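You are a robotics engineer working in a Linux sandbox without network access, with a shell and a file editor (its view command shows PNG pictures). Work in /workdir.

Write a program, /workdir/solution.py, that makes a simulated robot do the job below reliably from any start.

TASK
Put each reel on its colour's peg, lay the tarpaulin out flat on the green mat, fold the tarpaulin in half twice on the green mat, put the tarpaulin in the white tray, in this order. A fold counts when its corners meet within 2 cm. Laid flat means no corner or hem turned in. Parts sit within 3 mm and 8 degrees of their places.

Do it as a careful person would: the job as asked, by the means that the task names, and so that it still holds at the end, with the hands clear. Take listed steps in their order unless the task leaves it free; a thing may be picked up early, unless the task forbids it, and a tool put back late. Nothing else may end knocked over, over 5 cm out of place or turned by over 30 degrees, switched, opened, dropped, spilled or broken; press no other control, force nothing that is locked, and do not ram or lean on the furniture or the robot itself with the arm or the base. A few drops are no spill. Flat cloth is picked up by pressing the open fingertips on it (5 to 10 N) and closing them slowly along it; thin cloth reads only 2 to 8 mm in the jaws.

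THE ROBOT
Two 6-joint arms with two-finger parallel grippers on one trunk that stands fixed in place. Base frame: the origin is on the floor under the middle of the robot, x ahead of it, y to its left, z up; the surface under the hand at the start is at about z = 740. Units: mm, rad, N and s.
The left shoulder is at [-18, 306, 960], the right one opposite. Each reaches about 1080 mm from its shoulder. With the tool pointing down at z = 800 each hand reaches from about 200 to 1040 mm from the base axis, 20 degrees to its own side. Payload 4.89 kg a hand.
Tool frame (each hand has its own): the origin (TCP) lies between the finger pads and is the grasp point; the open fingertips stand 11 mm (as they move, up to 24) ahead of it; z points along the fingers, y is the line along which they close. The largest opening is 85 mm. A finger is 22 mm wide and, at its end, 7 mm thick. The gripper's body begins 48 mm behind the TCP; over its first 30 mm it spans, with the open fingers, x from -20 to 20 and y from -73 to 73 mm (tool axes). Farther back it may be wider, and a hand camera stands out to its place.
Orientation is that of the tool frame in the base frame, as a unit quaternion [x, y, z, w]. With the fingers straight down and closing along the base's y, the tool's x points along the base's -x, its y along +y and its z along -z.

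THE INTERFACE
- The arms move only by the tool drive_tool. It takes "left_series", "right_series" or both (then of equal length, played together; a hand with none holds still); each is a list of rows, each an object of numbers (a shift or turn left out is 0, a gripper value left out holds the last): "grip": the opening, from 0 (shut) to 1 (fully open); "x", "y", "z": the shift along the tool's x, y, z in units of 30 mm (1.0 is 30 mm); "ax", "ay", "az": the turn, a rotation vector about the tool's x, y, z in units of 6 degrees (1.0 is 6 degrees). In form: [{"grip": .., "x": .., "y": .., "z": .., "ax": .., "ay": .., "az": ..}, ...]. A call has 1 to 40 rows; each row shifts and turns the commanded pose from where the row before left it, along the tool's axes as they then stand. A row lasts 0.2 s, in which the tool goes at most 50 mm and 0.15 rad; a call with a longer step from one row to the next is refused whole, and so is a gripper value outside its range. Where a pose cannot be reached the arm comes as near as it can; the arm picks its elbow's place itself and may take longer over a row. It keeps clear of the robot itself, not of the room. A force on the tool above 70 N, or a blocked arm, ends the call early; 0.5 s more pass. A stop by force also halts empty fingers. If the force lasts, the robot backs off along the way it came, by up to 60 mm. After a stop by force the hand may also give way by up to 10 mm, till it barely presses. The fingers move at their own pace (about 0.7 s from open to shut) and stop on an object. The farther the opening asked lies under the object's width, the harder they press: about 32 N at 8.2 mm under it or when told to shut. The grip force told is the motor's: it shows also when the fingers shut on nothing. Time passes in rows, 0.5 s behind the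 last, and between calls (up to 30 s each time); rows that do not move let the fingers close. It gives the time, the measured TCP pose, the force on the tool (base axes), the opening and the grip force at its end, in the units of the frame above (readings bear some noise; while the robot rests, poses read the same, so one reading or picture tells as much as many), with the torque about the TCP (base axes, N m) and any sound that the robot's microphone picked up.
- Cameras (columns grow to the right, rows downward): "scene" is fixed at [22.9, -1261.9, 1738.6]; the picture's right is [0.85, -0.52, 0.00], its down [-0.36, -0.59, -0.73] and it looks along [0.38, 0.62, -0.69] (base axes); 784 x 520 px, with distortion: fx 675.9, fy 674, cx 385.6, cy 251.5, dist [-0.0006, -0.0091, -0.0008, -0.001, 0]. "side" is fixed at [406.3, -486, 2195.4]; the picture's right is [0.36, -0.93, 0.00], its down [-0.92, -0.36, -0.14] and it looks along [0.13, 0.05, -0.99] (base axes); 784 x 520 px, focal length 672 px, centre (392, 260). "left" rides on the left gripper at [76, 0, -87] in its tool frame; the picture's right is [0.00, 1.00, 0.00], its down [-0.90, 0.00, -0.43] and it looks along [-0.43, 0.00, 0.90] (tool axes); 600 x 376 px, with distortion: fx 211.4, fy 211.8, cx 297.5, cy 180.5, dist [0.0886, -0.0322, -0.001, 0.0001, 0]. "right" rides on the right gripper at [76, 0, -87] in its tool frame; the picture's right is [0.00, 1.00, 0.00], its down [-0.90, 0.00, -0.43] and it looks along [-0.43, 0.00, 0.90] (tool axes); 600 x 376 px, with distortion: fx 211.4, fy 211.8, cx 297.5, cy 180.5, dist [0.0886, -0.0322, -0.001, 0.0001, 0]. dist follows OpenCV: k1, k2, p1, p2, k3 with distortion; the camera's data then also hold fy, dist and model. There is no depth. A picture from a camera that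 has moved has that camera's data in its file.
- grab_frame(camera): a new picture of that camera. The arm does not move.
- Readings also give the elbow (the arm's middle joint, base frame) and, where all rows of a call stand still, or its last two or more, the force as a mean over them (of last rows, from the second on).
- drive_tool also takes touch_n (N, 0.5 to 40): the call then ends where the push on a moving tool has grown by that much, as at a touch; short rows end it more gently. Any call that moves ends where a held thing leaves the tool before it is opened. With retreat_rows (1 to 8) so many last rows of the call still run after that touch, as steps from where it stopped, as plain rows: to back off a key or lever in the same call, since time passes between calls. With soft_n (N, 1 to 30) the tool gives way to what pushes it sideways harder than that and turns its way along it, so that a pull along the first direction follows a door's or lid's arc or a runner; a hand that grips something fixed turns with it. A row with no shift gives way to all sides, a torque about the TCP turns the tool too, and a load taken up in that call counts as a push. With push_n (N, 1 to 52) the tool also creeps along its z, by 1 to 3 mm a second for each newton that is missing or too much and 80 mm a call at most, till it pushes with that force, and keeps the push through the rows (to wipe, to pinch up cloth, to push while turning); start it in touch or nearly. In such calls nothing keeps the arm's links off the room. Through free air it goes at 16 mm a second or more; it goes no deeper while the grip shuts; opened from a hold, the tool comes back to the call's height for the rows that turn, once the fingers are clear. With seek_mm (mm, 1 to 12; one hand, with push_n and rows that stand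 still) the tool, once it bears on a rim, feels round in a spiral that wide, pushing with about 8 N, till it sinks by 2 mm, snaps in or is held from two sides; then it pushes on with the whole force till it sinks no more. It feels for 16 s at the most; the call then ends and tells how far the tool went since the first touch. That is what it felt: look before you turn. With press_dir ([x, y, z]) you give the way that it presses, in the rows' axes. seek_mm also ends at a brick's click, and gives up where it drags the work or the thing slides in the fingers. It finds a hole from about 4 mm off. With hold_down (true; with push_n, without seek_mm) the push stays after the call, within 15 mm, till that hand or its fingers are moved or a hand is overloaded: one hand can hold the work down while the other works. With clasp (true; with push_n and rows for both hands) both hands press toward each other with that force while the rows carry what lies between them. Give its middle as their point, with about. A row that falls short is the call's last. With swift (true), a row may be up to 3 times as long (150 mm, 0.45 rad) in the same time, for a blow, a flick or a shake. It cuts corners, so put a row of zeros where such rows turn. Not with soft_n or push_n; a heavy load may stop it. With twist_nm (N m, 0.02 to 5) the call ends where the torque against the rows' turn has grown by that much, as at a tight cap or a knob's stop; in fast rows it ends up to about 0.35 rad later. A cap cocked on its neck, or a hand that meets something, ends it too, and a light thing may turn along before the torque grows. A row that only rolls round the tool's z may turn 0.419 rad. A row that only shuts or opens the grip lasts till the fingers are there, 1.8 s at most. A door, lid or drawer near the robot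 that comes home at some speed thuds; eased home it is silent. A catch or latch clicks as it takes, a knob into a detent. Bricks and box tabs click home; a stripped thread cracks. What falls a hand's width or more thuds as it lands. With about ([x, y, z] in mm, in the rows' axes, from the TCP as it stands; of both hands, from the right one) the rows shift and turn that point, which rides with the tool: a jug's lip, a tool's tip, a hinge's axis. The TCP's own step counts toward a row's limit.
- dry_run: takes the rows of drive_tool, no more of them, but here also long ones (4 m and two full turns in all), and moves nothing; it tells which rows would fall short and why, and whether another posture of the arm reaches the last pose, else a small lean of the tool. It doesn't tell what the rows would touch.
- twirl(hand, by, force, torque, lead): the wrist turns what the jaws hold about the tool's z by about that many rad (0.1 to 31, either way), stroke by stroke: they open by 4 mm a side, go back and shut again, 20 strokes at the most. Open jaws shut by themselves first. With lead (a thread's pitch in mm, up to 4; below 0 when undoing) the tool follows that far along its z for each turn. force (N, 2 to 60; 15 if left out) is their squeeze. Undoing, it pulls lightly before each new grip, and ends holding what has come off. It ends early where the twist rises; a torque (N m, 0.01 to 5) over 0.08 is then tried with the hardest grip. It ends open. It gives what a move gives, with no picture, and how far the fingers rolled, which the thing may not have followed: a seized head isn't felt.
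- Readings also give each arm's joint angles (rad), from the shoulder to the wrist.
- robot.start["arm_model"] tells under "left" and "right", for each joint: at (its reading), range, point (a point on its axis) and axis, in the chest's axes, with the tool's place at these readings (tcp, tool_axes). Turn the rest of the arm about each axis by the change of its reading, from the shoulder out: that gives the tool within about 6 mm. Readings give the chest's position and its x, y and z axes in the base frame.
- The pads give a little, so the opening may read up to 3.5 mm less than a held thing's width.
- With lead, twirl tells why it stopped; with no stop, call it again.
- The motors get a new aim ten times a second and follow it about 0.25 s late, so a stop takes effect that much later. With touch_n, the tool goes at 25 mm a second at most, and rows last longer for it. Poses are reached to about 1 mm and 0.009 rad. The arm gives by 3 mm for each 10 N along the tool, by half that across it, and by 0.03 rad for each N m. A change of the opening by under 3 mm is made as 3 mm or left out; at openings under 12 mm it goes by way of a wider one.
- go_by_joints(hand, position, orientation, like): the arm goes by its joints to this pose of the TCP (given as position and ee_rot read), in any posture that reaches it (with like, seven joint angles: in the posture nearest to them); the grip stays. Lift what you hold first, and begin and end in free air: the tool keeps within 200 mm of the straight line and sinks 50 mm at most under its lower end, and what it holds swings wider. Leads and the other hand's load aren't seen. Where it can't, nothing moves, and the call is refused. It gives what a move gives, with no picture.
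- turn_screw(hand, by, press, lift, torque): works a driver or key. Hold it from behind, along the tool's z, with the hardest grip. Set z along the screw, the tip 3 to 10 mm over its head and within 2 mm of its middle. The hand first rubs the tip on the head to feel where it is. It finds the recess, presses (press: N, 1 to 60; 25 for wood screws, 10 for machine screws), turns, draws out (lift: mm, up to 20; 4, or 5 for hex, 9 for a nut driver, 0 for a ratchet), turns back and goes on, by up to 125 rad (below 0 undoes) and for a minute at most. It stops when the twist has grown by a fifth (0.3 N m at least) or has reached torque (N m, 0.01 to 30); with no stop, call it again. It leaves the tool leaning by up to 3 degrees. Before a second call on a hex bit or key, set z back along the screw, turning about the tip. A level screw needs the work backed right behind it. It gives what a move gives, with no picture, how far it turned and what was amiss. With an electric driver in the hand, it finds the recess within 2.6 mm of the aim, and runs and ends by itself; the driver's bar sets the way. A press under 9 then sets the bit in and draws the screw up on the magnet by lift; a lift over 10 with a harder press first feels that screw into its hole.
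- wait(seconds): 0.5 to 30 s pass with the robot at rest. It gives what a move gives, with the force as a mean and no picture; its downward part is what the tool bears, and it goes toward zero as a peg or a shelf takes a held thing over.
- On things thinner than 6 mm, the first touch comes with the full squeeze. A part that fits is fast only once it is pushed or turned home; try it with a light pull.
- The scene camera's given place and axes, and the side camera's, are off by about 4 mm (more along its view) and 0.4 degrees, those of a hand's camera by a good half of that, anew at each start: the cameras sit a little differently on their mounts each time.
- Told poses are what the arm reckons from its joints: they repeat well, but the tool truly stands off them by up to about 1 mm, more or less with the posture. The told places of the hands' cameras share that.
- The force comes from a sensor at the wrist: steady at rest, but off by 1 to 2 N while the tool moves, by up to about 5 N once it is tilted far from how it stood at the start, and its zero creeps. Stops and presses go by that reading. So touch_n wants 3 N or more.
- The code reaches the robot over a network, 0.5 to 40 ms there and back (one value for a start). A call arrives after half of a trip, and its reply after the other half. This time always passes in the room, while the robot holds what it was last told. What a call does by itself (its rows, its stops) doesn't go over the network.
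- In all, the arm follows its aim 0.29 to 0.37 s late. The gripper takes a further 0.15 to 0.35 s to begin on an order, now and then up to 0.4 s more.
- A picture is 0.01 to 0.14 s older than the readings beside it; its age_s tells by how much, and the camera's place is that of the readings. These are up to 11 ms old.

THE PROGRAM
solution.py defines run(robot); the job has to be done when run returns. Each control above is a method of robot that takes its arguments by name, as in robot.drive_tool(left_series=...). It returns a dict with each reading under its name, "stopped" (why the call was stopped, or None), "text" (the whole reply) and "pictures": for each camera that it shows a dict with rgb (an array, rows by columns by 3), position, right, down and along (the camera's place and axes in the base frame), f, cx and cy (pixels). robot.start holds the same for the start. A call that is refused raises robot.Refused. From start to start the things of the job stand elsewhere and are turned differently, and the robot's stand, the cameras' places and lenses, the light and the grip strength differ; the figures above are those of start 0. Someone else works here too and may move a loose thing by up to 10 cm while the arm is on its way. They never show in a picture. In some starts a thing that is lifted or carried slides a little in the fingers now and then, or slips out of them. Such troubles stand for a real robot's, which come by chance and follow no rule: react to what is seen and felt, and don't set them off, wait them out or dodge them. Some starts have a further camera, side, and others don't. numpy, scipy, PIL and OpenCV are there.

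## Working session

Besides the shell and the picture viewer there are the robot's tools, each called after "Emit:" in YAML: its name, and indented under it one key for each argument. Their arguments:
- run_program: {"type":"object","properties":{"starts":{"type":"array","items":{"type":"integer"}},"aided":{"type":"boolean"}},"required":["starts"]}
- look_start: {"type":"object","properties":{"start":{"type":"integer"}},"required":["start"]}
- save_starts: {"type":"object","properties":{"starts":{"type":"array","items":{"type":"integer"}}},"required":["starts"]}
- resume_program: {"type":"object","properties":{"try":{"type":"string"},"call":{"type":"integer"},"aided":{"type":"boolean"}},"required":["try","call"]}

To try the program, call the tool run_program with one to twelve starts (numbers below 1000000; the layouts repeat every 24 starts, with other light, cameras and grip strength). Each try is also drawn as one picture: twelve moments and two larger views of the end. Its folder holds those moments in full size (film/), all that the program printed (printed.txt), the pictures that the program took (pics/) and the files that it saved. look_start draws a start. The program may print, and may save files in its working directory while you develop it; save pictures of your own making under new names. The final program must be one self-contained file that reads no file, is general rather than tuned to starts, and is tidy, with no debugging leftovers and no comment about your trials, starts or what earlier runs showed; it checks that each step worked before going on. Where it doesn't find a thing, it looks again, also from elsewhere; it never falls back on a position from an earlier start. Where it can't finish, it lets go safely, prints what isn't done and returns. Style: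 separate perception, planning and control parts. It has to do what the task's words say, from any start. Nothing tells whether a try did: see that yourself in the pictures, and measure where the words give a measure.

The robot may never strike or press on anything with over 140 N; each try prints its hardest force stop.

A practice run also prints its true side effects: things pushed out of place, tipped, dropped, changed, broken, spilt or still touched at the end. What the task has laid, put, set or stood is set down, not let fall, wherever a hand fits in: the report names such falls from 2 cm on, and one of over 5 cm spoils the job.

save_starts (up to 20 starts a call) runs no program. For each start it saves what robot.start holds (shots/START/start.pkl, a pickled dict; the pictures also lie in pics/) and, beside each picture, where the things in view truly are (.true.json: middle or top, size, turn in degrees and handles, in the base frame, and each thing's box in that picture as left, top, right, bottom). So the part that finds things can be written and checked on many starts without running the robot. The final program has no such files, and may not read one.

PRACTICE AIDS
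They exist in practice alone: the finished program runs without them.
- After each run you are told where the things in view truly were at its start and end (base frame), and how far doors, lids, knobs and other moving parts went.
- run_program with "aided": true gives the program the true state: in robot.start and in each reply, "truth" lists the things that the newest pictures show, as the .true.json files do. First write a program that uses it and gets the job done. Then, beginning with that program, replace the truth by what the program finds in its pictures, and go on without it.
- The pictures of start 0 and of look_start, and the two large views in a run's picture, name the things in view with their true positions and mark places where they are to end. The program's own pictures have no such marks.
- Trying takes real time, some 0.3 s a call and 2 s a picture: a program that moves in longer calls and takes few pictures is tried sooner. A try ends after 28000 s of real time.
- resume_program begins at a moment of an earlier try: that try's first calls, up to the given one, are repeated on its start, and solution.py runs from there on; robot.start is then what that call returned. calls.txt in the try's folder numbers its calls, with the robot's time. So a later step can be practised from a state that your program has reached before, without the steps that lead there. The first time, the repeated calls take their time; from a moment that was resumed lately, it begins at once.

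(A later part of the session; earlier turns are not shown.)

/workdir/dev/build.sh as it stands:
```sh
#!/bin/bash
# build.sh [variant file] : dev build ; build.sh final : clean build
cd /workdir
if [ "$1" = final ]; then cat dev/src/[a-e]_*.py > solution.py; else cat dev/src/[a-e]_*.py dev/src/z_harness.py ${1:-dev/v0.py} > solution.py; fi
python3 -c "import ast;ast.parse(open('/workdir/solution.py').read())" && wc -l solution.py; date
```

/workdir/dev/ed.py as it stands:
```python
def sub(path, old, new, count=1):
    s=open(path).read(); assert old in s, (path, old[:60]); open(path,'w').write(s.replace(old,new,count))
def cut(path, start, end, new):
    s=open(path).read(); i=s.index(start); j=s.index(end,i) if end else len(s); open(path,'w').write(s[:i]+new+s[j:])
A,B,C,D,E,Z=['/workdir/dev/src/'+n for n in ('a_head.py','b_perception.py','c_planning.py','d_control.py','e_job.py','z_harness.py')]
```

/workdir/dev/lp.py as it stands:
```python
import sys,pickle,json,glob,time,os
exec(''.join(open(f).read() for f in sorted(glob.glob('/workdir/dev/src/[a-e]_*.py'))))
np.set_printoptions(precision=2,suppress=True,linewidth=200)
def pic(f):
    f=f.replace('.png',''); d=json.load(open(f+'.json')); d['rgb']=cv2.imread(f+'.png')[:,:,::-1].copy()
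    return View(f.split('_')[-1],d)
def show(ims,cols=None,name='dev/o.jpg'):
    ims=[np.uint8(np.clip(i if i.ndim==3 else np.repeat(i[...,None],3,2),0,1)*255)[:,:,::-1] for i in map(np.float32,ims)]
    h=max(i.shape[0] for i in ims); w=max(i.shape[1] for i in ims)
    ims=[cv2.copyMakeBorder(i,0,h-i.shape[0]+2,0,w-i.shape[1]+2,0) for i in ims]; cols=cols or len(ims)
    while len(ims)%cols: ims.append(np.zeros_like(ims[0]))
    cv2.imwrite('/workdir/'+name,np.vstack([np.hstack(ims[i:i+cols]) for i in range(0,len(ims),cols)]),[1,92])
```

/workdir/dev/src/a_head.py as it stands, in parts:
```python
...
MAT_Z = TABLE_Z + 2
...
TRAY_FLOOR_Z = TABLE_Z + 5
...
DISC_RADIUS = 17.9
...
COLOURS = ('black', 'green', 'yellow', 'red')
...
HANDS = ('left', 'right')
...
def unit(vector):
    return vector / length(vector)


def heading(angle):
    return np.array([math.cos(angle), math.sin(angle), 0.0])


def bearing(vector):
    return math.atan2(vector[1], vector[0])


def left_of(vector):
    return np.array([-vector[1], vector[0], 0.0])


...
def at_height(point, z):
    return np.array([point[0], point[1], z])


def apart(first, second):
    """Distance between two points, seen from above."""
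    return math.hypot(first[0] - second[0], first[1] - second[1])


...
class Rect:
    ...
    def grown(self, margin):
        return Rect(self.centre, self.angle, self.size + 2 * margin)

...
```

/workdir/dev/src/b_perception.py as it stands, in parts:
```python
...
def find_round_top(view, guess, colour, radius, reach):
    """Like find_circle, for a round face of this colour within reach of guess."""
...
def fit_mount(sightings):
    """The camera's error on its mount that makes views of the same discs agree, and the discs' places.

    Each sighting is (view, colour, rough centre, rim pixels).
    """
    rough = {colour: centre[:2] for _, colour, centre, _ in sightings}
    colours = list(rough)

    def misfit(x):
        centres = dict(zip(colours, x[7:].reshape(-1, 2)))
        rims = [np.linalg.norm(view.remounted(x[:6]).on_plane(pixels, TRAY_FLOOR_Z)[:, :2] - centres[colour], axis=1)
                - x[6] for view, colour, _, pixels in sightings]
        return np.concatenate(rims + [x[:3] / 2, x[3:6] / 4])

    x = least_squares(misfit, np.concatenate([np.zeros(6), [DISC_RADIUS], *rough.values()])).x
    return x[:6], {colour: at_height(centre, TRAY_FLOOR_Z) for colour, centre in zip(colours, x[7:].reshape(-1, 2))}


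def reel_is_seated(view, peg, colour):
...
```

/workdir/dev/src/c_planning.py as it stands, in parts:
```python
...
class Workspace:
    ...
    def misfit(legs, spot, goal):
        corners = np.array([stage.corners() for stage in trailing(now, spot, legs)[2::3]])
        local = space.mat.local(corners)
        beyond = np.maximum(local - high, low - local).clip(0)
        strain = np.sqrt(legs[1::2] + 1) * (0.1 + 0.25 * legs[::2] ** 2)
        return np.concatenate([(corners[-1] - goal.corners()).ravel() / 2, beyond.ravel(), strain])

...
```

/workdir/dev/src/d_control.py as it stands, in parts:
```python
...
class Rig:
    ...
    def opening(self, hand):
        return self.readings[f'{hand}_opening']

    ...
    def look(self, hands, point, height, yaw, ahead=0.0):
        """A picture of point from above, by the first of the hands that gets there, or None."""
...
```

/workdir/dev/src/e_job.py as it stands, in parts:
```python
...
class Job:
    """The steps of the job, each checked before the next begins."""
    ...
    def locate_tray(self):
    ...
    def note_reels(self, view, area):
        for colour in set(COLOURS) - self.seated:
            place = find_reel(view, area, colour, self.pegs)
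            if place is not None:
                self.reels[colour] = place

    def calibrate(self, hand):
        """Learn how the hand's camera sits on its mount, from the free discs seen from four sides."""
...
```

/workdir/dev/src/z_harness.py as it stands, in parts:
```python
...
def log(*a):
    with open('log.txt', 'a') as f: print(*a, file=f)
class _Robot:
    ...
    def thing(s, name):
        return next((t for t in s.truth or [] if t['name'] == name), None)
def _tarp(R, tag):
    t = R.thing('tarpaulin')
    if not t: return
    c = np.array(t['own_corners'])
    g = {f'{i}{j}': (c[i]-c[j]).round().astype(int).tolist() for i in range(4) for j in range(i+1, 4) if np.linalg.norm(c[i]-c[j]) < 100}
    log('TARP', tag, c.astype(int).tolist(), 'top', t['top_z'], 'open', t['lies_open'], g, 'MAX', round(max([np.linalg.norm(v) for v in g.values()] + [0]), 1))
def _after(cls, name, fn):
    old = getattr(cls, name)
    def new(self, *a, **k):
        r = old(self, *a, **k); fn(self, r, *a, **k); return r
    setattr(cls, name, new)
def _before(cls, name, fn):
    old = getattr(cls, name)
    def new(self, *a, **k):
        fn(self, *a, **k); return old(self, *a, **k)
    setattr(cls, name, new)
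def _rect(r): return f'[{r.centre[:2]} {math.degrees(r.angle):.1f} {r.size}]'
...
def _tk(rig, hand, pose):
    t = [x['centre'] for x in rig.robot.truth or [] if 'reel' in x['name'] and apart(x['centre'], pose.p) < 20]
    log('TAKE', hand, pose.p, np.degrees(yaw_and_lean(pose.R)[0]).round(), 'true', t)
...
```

```bash
cd /workdir && cat dev/src/e_job.py; cat dev/src/z_harness.py
```

```text
# ======================================================================
# The job
# ======================================================================

FLAT = 6.0


class Job:
    """The steps of the job, each checked before the next begins."""

    def __init__(self, robot):
        self.rig = Rig(robot)
        self.space = self.hands = self.tray = self.pegs = self.sheet = None
        self.reels = {}
        self.seated = set()
        self.folds_done = 0

    def steps(self):
        return ([('finding the mat, the tray and the reels', self.survey)]
                + [(f'the {colour} reel on its peg', lambda colour=colour: self.put_on_peg(colour))
                   for colour in COLOURS]
                + [('laying the tarpaulin out', self.lay_out), ('the first fold', self.fold),
                   ('the second fold', self.fold), ('the tarpaulin in the tray', self.stow)])

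    # ---- looking

    def search(self, find, point, height, what, yaw=None):
        """Look down at point, and then from places around it, till find(view) gives something."""
        mat = self.space.mat
        yaw = mat.angle if yaw is None else yaw
        for a, b, rise in ((0, 0, 1.0), (-60, 40, 1.15), (60, -60, 1.15), (0, -140, 1.3), (-120, 0, 1.3)):
            spot = at_height(point + a * mat.u + b * mat.v, MAT_Z)
            view = self.rig.look(self.hands, spot, rise * height, yaw, ahead=0.19 * height)
            found = None if view is None else find(view)
            if found is not None:
                return found
        raise Failed(f'{what} was not found')

    def survey(self):
        start = self.rig.robot.start
        views = [View(camera, picture) for camera, picture in start['pictures'].items()]
        found = find_mat(views) or find_mat(views + [self.rig.view(camera) for camera in start['pictures']])
        if not found:
            raise Failed('the mat was not found')
        self.space = self.rig.space = Workspace(start, *found)
        self.hands = self.space.hands_near(self.space.mat.centre)

        def overview(view):
            found = find_mat([view])
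            pegs = found and find_pegs(view, found[0].grown(330))
            tray = pegs and find_tray(view, pegs)
            return (view, found, pegs, tray) if tray else None

        self.rig.make_room(self.hands[0], [self.rig.pose(self.hands[0])], 400)
        view, found, self.pegs, self.tray = self.search(overview, self.space.mat.centre, 470, 'the tray')
        self.space = self.rig.space = Workspace(start, *found)
        self.tarp = found[1]
        self.note_reels(view, self.space.mat.grown(120))

    def locate_tray(self):
        near = self.tray.outline.at(-70, 0)

        def tray_and_pegs(view):
            pegs = find_pegs(view, Rect(near, self.space.mat.angle, (600, 500)))
            tray = pegs and find_tray(view, pegs)
            return (tray, pegs) if tray else None

        self.tray, self.pegs = self.search(tray_and_pegs, near, 340, 'the tray')

    def note_reels(self, view, area):
        for colour in set(COLOURS) - self.seated:
            place = find_reel(view, area, colour, self.pegs)
            if place is not None:
                self.reels[colour] = place

    def calibrate(self, hand):
        """Learn how the hand's camera sits on its mount, from the free discs seen from four sides."""
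        free = [colour for colour in COLOURS if colour not in self.seated]
        facing = bearing(self.tray.outline.centre - self.space.arms[hand].base)
        sightings = []
        for yaw in facing + np.radians([135, 45, -45, -135]):
            rearmost = min(free, key=lambda colour, yaw=yaw: self.pegs[colour] @ heading(yaw))
            view = self.rig.look([hand], self.pegs[rearmost], 175, yaw)
            for colour in free if view else ():
                disc = find_round_top(view, at_height(self.pegs[colour], TRAY_FLOOR_Z), colour, DISC_RADIUS, 20)
                if disc:
                    sightings.append((view, colour, *disc))
        if len({id(sighting[0]) for sighting in sightings}) < 3:
            self.locate_tray()
            raise Failed('the pegs were not seen from enough sides')
        self.rig.mounts[hand], pegs = fit_mount(sightings)
        self.pegs.update(pegs)

    # ---- the reels

    def put_on_peg(self, colour):
        for attempts_left in range(7, -1, -1):
            try:
                return self.try_reel(colour)
            except Failed as failure:
                if not attempts_left:
                    raise
                print(f'{colour} reel, once more: {failure}')
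                self.reels.pop(colour, None)
                self.rig.rise(HANDS)

    def reel_plan(self, colour):
        others = [place for name, place in self.reels.items() if name != colour]
        plan = plan_reel(self.space, self.hands, self.reels[colour], self.pegs[colour], others, self.tray)
        if plan is None:
            raise Failed('no hand can take it to its peg')
        return plan

    def inspect_reel(self, colour):
        """Look at the reel from close by; returns the view, and its centre if it stands upright."""
        rig, mat = self.rig, self.space.mat
        if colour not in self.reels:
            def reel_in(view):
                self.note_reels(view, Rect(mat.at(60, -90), mat.angle, (520, 900)))
                return self.reels.get(colour)

            self.search(reel_in, mat.at(0, -130), 470, 'it')
        guess = at_height(self.reels[colour], MAT_Z + REEL_HEIGHT)
        plan = self.reel_plan(colour) if self.tray.outline.margin(guess) < 0 else None
        if plan and plan.hand not in rig.mounts:
            self.calibrate(plan.hand)
        view = rig.look([plan.hand] if plan else list(rig.mounts) + self.hands, guess, 145, plan.yaw if plan else mat.angle)
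        if view is None:
            raise Failed('no hand gets near it')
        top = find_round_top(view, guess, colour, REEL_RADIUS, 20)
        self.note_reels(view, Rect(guess, 0.0, (220, 220)))
        return view, guess, top and top[0] - REEL_HEIGHT / 2 * UP

    def rescue(self, colour, view, guess):
        """Take a reel that lies on its side, or has fallen into the tray, and stand it on the mat."""
        rig = self.rig
        reel = find_fallen_reel(view, guess, colour, self.pegs, self.seated)
        if reel is None:
            raise Failed('it is no longer where it was seen')
        upright = find_circle(view, at_height(reel.centre, MAT_Z + REEL_HEIGHT + 1.5), REEL_RADIUS)
        columns = [(peg, REEL_RADIUS if name in self.seated else PEG_RADIUS) for name, peg in self.pegs.items()]
        columns += [(place, REEL_RADIUS + 3) for name, place in self.reels.items() if name != colour]
        plan = plan_rescue(self.space, self.hands, reel, columns, self.tray)
        if plan is None:
            raise Failed('there is no room for the fingers beside it')
        hand, across = plan.hand, fallen_reel_pose(plan.place, pointing(plan.yaw))
        rig.take_reel(hand, plan.pick, plan.opening)
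        if not upright and rig.holds_reel_by_its_ends(hand):
            quarter = math.copysign(math.pi / 2, wrap(self.space.arms[hand].facing(across) - plan.yaw))
            rig.set_down(hand, fallen_reel_pose(plan.place, pointing(plan.yaw + quarter)))
            rig.take_reel(hand, across)
        if not upright:
            rig.travel({hand: Pose(at_height(across.p, rig.pose(hand).p[2]), across.R)})
        rig.set_down(hand, across if upright else raised(fallen_reel_pose(plan.place, tipped(plan.yaw)), 4))
        self.reels[colour] = plan.place

    def try_reel(self, colour):
        rig = self.rig
        view, guess, centre = self.inspect_reel(colour)
        if centre is None or self.tray.outline.margin(guess) > 0:
            self.rescue(colour, view, guess)
            _, _, centre = self.inspect_reel(colour)
            if centre is None:
                raise Failed('it does not stand upright')
        self.reels[colour] = centre
        plan = self.reel_plan(colour)
        pick = reel_pose(centre, plan.pick_axes)
        rig.take_reel(plan.hand, pick)
        try:
            self.seat(colour, plan)
        except Failed:
            if rig.holds_reel(plan.hand):
                rig.rise([plan.hand])
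                rig.set_down(plan.hand, pick)
                self.locate_tray()
            raise
        self.seated.add(colour)
        del self.reels[colour]

    def seat(self, colour, plan):
        rig, peg = self.rig, at_height(self.pegs[colour], TRAY_FLOOR_Z)
        rig.travel({plan.hand: camera_over(peg, reel_pose(at_height(peg, REEL_CARRY_Z), plan.place_axes))})
        disc = find_round_top(rig.view(plan.hand), peg, colour, DISC_RADIUS, 20)
        if not disc:
            raise Failed('its peg is not where it was seen')
        self.pegs[colour] = peg = disc[0]
        if not rig.seat_reel(plan.hand, reel_pose(peg + REEL_HEIGHT / 2 * UP, plan.place_axes)):
            raise Failed('it did not go down over the peg')
        rig.grip([plan.hand], REEL_RELEASE)
        rig.rise([plan.hand])
        if not reel_is_seated(rig.view(plan.hand), peg, colour):
            raise Failed('it is not seen on its peg')

    # ---- the tarpaulin

    def measure(self, expected):
        """Look at the tarpaulin as a whole."""
        def whole_sheet(view):
            sheet = find_sheet(view, expected, MAT_Z + 1.5 * 2 ** self.folds_done)
            return sheet if sheet and view.project(sheet.rect.grown(8).corners() + MAT_Z * UP)[1].all() else None

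        depth = np.ptp(self.space.mat.local(expected.corners())[:, 0])
        self.sheet = self.search(whole_sheet, expected.centre, 1.15 * depth + 85, 'the tarpaulin')

    def slide(self, plan):
        if not plan:
            raise Failed('the hands cannot reach the tarpaulin where they would have to')
        self.rig.slide(plan)
        self.measure(plan.result)

    def arrange(self):
        """Smooth and move the sheet till it lies flat on the mat where both hands can fold it; returns that plan."""
        mat = self.space.mat
        for _ in range(12):
            size = (self.sheet.rect.size[0], TARP_SIZE[0]) if self.folds_done else TARP_SIZE
            short = slack(self.sheet.corners, size).max(1) * (1 - self.folds_done, 1)
            on_mat = mat.margin(self.sheet.corners) > 2
            stretch = short.max() > FLAT and plan_stretch(self.space, self.sheet, size, short.argmax())
            fold = on_mat and short.max() <= FLAT and plan_fold(self.space, self.sheet.corners, self.folds_done)
            if fold:
                return fold
            if not stretch:
                place = place_for_fold(self.space, self.sheet.rect, self.folds_done)
            self.slide(stretch or place and plan_pull(self.space, self.sheet.rect, place))
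        raise Failed('it does not lie flat on the mat')

    def lay_out(self):
        mat = self.space.mat
        expected = Rect(self.tarp, mat.angle + math.pi / 2, TARP_SIZE)
        sheet = self.search(lambda view: find_sheet(view, expected, MAT_Z), mat.at(0, MAT_SIZE[1] / 2 - 40), 480,
                            'the tarpaulin')
        edge = sheet.corners[0] - sheet.corners[3]
        inward = left_of(unit(edge))
        rect = Rect((sheet.corners[0] + sheet.corners[3] + inward * TARP_SIZE[0]) / 2, bearing(inward), TARP_SIZE)
        place = place_for_fold(self.space, rect, 0)
        self.slide(place and plan_pull(self.space, rect, place))
        self.arrange()

    def corner_gaps(self, plan):
        """How far apart the corners would come to lie, judged from the lifted fold; None if they are not seen."""
        rig = self.rig
        tips = {hand: at_height(rig.tips(hand), MAT_Z + 1 + self.folds_done) for hand in HANDS}
        along = unit(tips['left'] - tips['right'])
        spread = self.sheet.rect.size[1] / 2 - plan.opening / 2 - 0.8 * plan.track[0][1]
        gaps = []
        for hand, outward in zip(HANDS, (along, -along)):
            view = rig.view(hand)
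            corners = [find_corner(view, tips[hand] + FOLD_INSET * outward + spread * side, unit(outward + side))
                       for side in (plan.direction, -plan.direction)]
            if any(corner is None for corner in corners):
                return None
            gaps.append([(corners[1] - corners[0]) @ along,
                         np.diff([abs((corner - tips[hand]) @ left_of(along)) for corner in corners])[0]])
        return np.array(gaps)

    def good_tent(self, gaps, attempt):
        return gaps is not None and np.linalg.norm(gaps, axis=1).max() < 14

    def fold(self):
        for attempt in range(12):
            plan = self.arrange()
            if self.rig.pinch(plan):
                paths = self.rig.tent(plan)
                if self.good_tent(self.corner_gaps(plan), attempt):
                    self.rig.lay(plan, paths)
                    self.folds_done += 1
                    return self.measure(plan.result)
                self.rig.put_back(plan)
            else:
                self.rig.unpinch(plan)
            self.measure(self.sheet.rect)
        raise Failed('the hands got no even hold of the tarpaulin')

    def stow(self):
        pass

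    def let_go(self):
        """Set down whatever is held, and take both hands away."""
        if self.space is None:
            return
        for hand in HANDS:
            if 1.2 < self.rig.opening(hand) < REEL_RELEASE - 4:
                self.rig.set_down(hand)
        for hand in HANDS:
            self.rig.park(hand, [self.rig.pose(other_hand(hand))])


def run(robot):
    job = Job(robot)
    steps = job.steps()
    for number, (_, step) in enumerate(steps):
        try:
            step()
        except (Failed, robot.Refused) as failure:
            print(f'Stopped: {failure}.')
            print('Not done: ' + '; '.join(name for name, _ in steps[number:]) + '.')
            break
    else:
        print('Done.')
    job.let_go()


# ---------------------------------------------------------------- dev harness
import time as _time, traceback as _tb, pickle as _pk
np.set_printoptions(precision=1, suppress=True, linewidth=200)
_STARTS = [(555,-81),(559,399),(459,456),(562,486),(453,476),(442,472),(488,478),(481,432),(565,346),(635,371),(571,491),(631,499),(443,407),(504,473),(480,364),(618,452),(569,317),(485,430),(555,294),(427,363),(548,463),(434,354),(480,447),(593,432)]
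def log(*a):
    with open('log.txt', 'a') as f: print(*a, file=f)
class _Robot:
    def __init__(s, r):
        s.r = r; s.start = r.start; s.Refused = r.Refused; s.truth = r.start.get('truth'); s.n = 0; s.t0 = _time.time(); s.clock = 0
    def __getattr__(s, k):
        f = getattr(s.r, k)
        def call(**kw):
            s.n += 1
            r = f(**kw)
            s.clock = r.get('clock', s.clock)
            if r.get('truth'): s.truth = r['truth']
            hs = [h for h in HANDS if f'{h}_series' in kw]
            if k == 'grab_frame': log(f'  #{s.n} grab {kw["camera"]}')
            else: log(f'  #{s.n} t{s.clock} r{_time.time()-s.t0:.0f} {len(kw[hs[0]+"_series"]) if hs else k} rows', {a: b for a, b in kw.items() if 'series' not in a}, *[(h[0], r[h+'_position'], r[h+'_force'], r[h+'_opening']) for h in hs], ('STOP ' + r['stopped'][:150]) if r.get('stopped') else '')
            return r
        return call
    def thing(s, name):
        return next((t for t in s.truth or [] if t['name'] == name), None)
def _tarp(R, tag):
    t = R.thing('tarpaulin')
    if not t: return
    c = np.array(t['own_corners'])
    g = {f'{i}{j}': (c[i]-c[j]).round().astype(int).tolist() for i in range(4) for j in range(i+1, 4) if np.linalg.norm(c[i]-c[j]) < 100}
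    log('TARP', tag, c.astype(int).tolist(), 'top', t['top_z'], 'open', t['lies_open'], g, 'MAX', round(max([np.linalg.norm(v) for v in g.values()] + [0]), 1))
def _after(cls, name, fn):
    old = getattr(cls, name)
    def new(self, *a, **k):
        r = old(self, *a, **k); fn(self, r, *a, **k); return r
    setattr(cls, name, new)
def _before(cls, name, fn):
    old = getattr(cls, name)
    def new(self, *a, **k):
        fn(self, *a, **k); return old(self, *a, **k)
    setattr(cls, name, new)
def _rect(r): return f'[{r.centre[:2]} {math.degrees(r.angle):.1f} {r.size}]'
def _m(job, r, exp):
    log('SHEET', job.folds_done, _rect(job.sheet.rect), 'exp', _rect(exp), job.sheet.corners[:, :2].round().astype(int).tolist(), f'fill {job.sheet.fill:.3f}')
    _tarp(job.rig.robot, f'f{job.folds_done}')
_after(Job, 'measure', _m)
_after(Job, 'survey', lambda j, r: log('SURVEY mat', _rect(j.space.mat), 'limit', round(j.space.limit), 'bay', _rect(j.tray.bay), 'tray', _rect(j.tray.outline), {k: v[:2] for k, v in j.reels.items()}))
_after(Job, 'calibrate', lambda j, r, h: log('CALIB', h, j.rig.mounts[h], {k: v[:2] for k, v in j.pegs.items()}))
def _tk(rig, hand, pose):
    t = [x['centre'] for x in rig.robot.truth or [] if 'reel' in x['name'] and apart(x['centre'], pose.p) < 20]
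    log('TAKE', hand, pose.p, np.degrees(yaw_and_lean(pose.R)[0]).round(), 'true', t)
_before(Rig, 'take_reel', _tk)
_after(Rig, 'seat_reel', lambda rig, r, hand, pose: log('SEAT', r, pose.p, rig.pose(hand).p - pose.p))
_before(Rig, 'slide', lambda rig, p: log('SLIDE', p.hand, p.poses[0].p, p.poses[-1].p, _rect(p.result)))
def _pn(rig, r, p):
    log('PINCH', r, {h: (p.spots[h][:2], round(math.degrees(yaw_and_lean(p.axes[h])[0])), (yaw_and_lean(p.axes[h])[1][:2]*10).round(), rig.opening(h), rig.tips(h) - p.spots[h]) for h in p.spots}, 'dir', round(math.degrees(bearing(p.direction)), 1), np.array(p.track)[[2, -1], 0])
    if WATCH:
        rig.view('scene'); _tarp(rig.robot, 'pinched')
_after(Rig, 'pinch', _pn)
WATCH = True
def _cr(rig, r, paths):
    if not WATCH: return
    if len(paths) > 1 and len(paths['left']) == 1: return
    if len(paths) > 1 and len(paths['left']) == 2: rig.view('left'); rig.view('right')
    rig.view('side' if 'side' in rig.robot.start['pictures'] and len(paths) == 1 else 'scene'); _tarp(rig.robot, 'hang' if len(next(iter(paths.values()))) == 2 else 'down')
_after(Rig, 'carry', _cr)
_after(Rig, 'tauten', lambda rig, r, spots: log('TAUT', length(r['left']), rig.force('left'), rig.force('right')))
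_print = print
def print(*a, **k):
    _print(*a, **k)
    if 'file' not in k: log('PRINT', *a)
_run = run
def run(robot):
    k = min(range(24), key=lambda i: apart(_STARTS[i], robot.start['left_position']))
    v = variant(k); globals().update(v)
    log('LAYOUT', k, v, _time.strftime('%H:%M:%S'))
    R = _Robot(robot)
    try: (globals().get('experiment') or _run)(R)
    except Exception: log('CRASH', _tb.format_exc()); _print('CRASH')
    log('END', _time.strftime('%H:%M:%S'), R.clock)
```

```bash
cd /workdir && cat > /tmp/e.py <<'EOF'
exec(open('dev/ed.py').read())
sub(E, """        self.note_reels(view, self.space.mat.grown(120))

""", """        self.note_reels(view, self.space.mat.grown(120))
        for hand in self.hands[::-1]:
            if not self.calibrate(hand):
                self.locate_tray()
                self.calibrate(hand)

""")
cut(E, "    def calibrate(self, hand):", "    # ---- the reels", '''    def calibrate(self, hand):
        """Learn how the hand's camera sits on its mount, from the pegs' discs seen from four sides."""
        facing = bearing(self.tray.outline.centre - self.space.arms[hand].base)
        sightings = []
        for yaw in facing + np.radians([135, 45, -45, -135]):
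            view = self.rig.look([hand], min(self.pegs.values(), key=heading(yaw).dot), 175, yaw)
            for colour in COLOURS if view else ():
                disc = find_round_top(view, at_height(self.pegs[colour], TRAY_FLOOR_Z), colour, DISC_RADIUS, 20)
                if disc:
                    sightings.append((view, colour, *disc))
        fit = fit_mount(sightings)
        if fit:
            self.rig.mounts[hand] = fit[0]
            self.pegs.update(fit[1])
        return bool(fit)

''')
sub(E, """        if plan and plan.hand not in rig.mounts:
            self.calibrate(plan.hand)
        view = rig.look([plan.hand] if plan else list(rig.mounts) + self.hands,""", """        view = rig.look([plan.hand] if plan else self.hands,""")
sub(B, """    Each sighting is (view, colour, rough centre, rim pixels).
    \"\"\"
""", """    Each sighting is (view, colour, rough centre, rim pixels). Returns None if they are too few or disagree.
    \"\"\"
    if len({id(sighting[0]) for sighting in sightings}) < 3:
        return None
""")
sub(B, """    x = least_squares(misfit, np.concatenate([np.zeros(6), [DISC_RADIUS], *rough.values()])).x
""", """    x = least_squares(misfit, np.concatenate([np.zeros(6), [DISC_RADIUS], *rough.values()])).x
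    if np.std(misfit(x)) > 0.8:
        return None
""")
# harness
sub(Z, "_after(Job, 'calibrate', lambda j, r, h: log('CALIB', h, j.rig.mounts[h],", "_after(Job, 'calibrate', lambda j, r, h: log('CALIB', h, j.rig.mounts.get(h),")
sub(Z, "def _tk(rig, hand, pose):", "def _tk(rig, hand, pose, opening=None):")
sub(Z, "log('SLIDE', p.hand, p.poses[0].p, p.poses[-1].p, _rect(p.result))", "log('SLIDE', {h: (q[0].p[:2], q[-1].p[:2]) for h, q in p.paths.items()}, _rect(p.result))")
cut(Z, "    if WATCH:\n        rig.view('scene')", "_after(Rig, 'tauten'", """    rig.last_plan = p
_after(Rig, 'pinch', _pn)
WATCH = False
def _true_gaps(rig, plan):
    t = rig.robot.thing('tarpaulin')
    if not t: return None
    c = np.array(t['own_corners'], float)
    tips = {h: rig.tips(h) for h in HANDS}
    along = unit(at_height(tips['left'] - tips['right'], 0)); d = left_of(along) * math.copysign(1, left_of(along) @ plan.direction)
    return [((x - tips['right']) @ along, (x - tips['right']) @ d, x[2] - MAT_Z) for x in c]
def _cg(job, r, plan):
    tg = _true_gaps(job.rig, plan)
    log('TENT', job.folds_done, 'seen', None if r is None else r.round(1).tolist(), 'true', None if tg is None else np.array(tg).round(1).tolist(), 'span', round(apart(job.rig.tips('left'), job.rig.tips('right')), 1), 'open', [job.rig.opening(h) for h in HANDS])
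_after(Job, 'corner_gaps', _cg)
def _cr(rig, r, paths):
    if WATCH and len(next(iter(paths.values()))) > 1:
        rig.view('scene'); _tarp(rig.robot, 'hang' if len(next(iter(paths.values()))) == 2 else 'down')
_after(Rig, 'carry', _cr)
_before(Job, 'rescue', lambda j, c, v, g: log('RESCUE', c, g))
""")
EOF
python3 /tmp/e.py && cat > dev/v2.py <<'EOF'

def variant(k):
    global _rng
    _rng = np.random.default_rng(100 + k)
    return {'WATCH': True}
def _rand(job):
    global FOLD_OPENINGS, PINCH_FORCE, CLOSING_ROWS
    w = float(_rng.choice([34, 42, 50, 58]))
    FOLD_OPENINGS = (w, w + 4)
    PINCH_FORCE = float(_rng.choice([5, 7, 10]))
    CLOSING_ROWS = int(_rng.choice([3, 6, 12]))
    log('PARAM', job.folds_done, FOLD_OPENINGS[job.folds_done], PINCH_FORCE, CLOSING_ROWS)
_before(Job, 'arrange', _rand)
_good = Job.good_tent
Job.good_tent = lambda self, gaps, attempt: attempt >= (4, 2)[self.folds_done] and (_good(self, gaps, attempt) or attempt > 7)
EOF
dev/build.sh dev/v2.py; cat dev/t7.py | head -40; tail -5 runs/014_start18/log.txt
```

```text
1548 solution.py
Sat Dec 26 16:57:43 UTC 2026
exec(open('/workdir/dev/lp.py').read())
np.set_printoptions(precision=0,suppress=True,linewidth=200)
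def rs(r): return None if r is None else f'[{space.mat.local(r.centre)} {math.degrees(r.angle-space.mat.angle):.0f}]'
def ps(p): return None if p is None else ' '.join(f'{h[0]}:{space.mat.local(p.spots[h])} l{length(yaw_and_lean(p.axes[h])[1]):.1f}' for h in p.spots)
def sl(p): return None if p is None else ' '.join(f'{h[0]}{space.mat.local(x[0].p)}>{space.mat.local(x[-1].p)}l{length(yaw_and_lean(x[0].R)[1]):.1f}' for h,x in p.paths.items())+rs(p.result)
seen=set()
for i in map(int,sys.argv[1:]):
    s=pickle.load(open(f'shots/{i}/start.pkl','rb'))
    T={}
    for f in glob.glob(f'shots/{i}/pics/*true.json'):
        for t in json.load(open(f))['things']: T.setdefault(t['name'],t)
    mat=Rect(T['green mat']['top'],math.radians(T['green mat']['yaw']+90),MAT_SIZE)
    tarp=np.array(T['tarpaulin']['centre']); c=np.array(T['tarpaulin']['own_corners'])
    space=Workspace(s,mat,tarp)
    t=time.time()
    now=Rect(tarp,bearing(c[3]-c[2])+math.pi/2,TARP_SIZE); out=[]
    for k in range(4):
        pl=place_for_fold(space,now,0); p=pl and plan_pull(space,now,pl); out.append(sl(p))
        if not p: break
        now=p.result
        if mat.margin(now.corners())>5 and plan_fold(space,now.corners(),0): break
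    print(i,mat.centre[:2],rs(pl),out,round(time.time()-t,1))
    if tuple(mat.centre) in seen: continue
    seen.add(tuple(mat.centre))
    f1=plan_fold(space,now.corners(),0); o=[]
    for d in ([0,0,0,0],[0,0,0,0]):
        pass
    for ax,dd in ((1,(60,60)),(1,(0,15)),(1,(15,0)),(0,(0,15)),(0,(15,0))):
        c=now.corners()
        if ax==1: c[0]+=now.v*dd[0]; c[1]+=now.v*dd[1]
        else: c[0]+=now.u*dd[0]; c[3]+=now.u*dd[1]
        p=plan_stretch(space,Sheet(now,c,None,1),TARP_SIZE,ax); o.append(p and mat.local(p.paths['right'][0].p))
    r=f1.result; c=r.corners(); c[0]+=r.v*60; c[1]+=r.v*60
    t=time.time(); f2=plan_fold(space,r.corners(),1); mv=None
    if not f2: pl=place_for_fold(space,r,1); mv=plan_pull(space,r,pl); f2=plan_fold(space,mv.result.corners(),1)
    print('    f1',ps(f1),rs(r),[x is not None for x in o],'move',sl(mv),'f2',ps(f2),f2 and rs(f2.result),round(time.time()-t,1))
TARP f2 [[657, -131, 748], [659, -139, 749], [665, -111, 746], [710, -113, 747]] top 769.0 open 0.28 {'01': [-2, 8, -1], '02': [-8, -20, 2], '03': [-53, -18, 1], '12': [-6, -28, 3], '13': [-51, -26, 2], '23': [-45, 2, -1]} MAX 57.3
PRINT Done.
  #154 t283.9 r726 15 rows {} ('l', [369.7, 152.1, 1037.9], [-0.1, -0.3, -0.8], 85.2) 
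  #155 t284.8 r728 1 rows {} ('r', [462.4, -337.9, 1040.1], [0.4, -0.1, 0.2], 85.2) 
END 16:35:32 284.8
```

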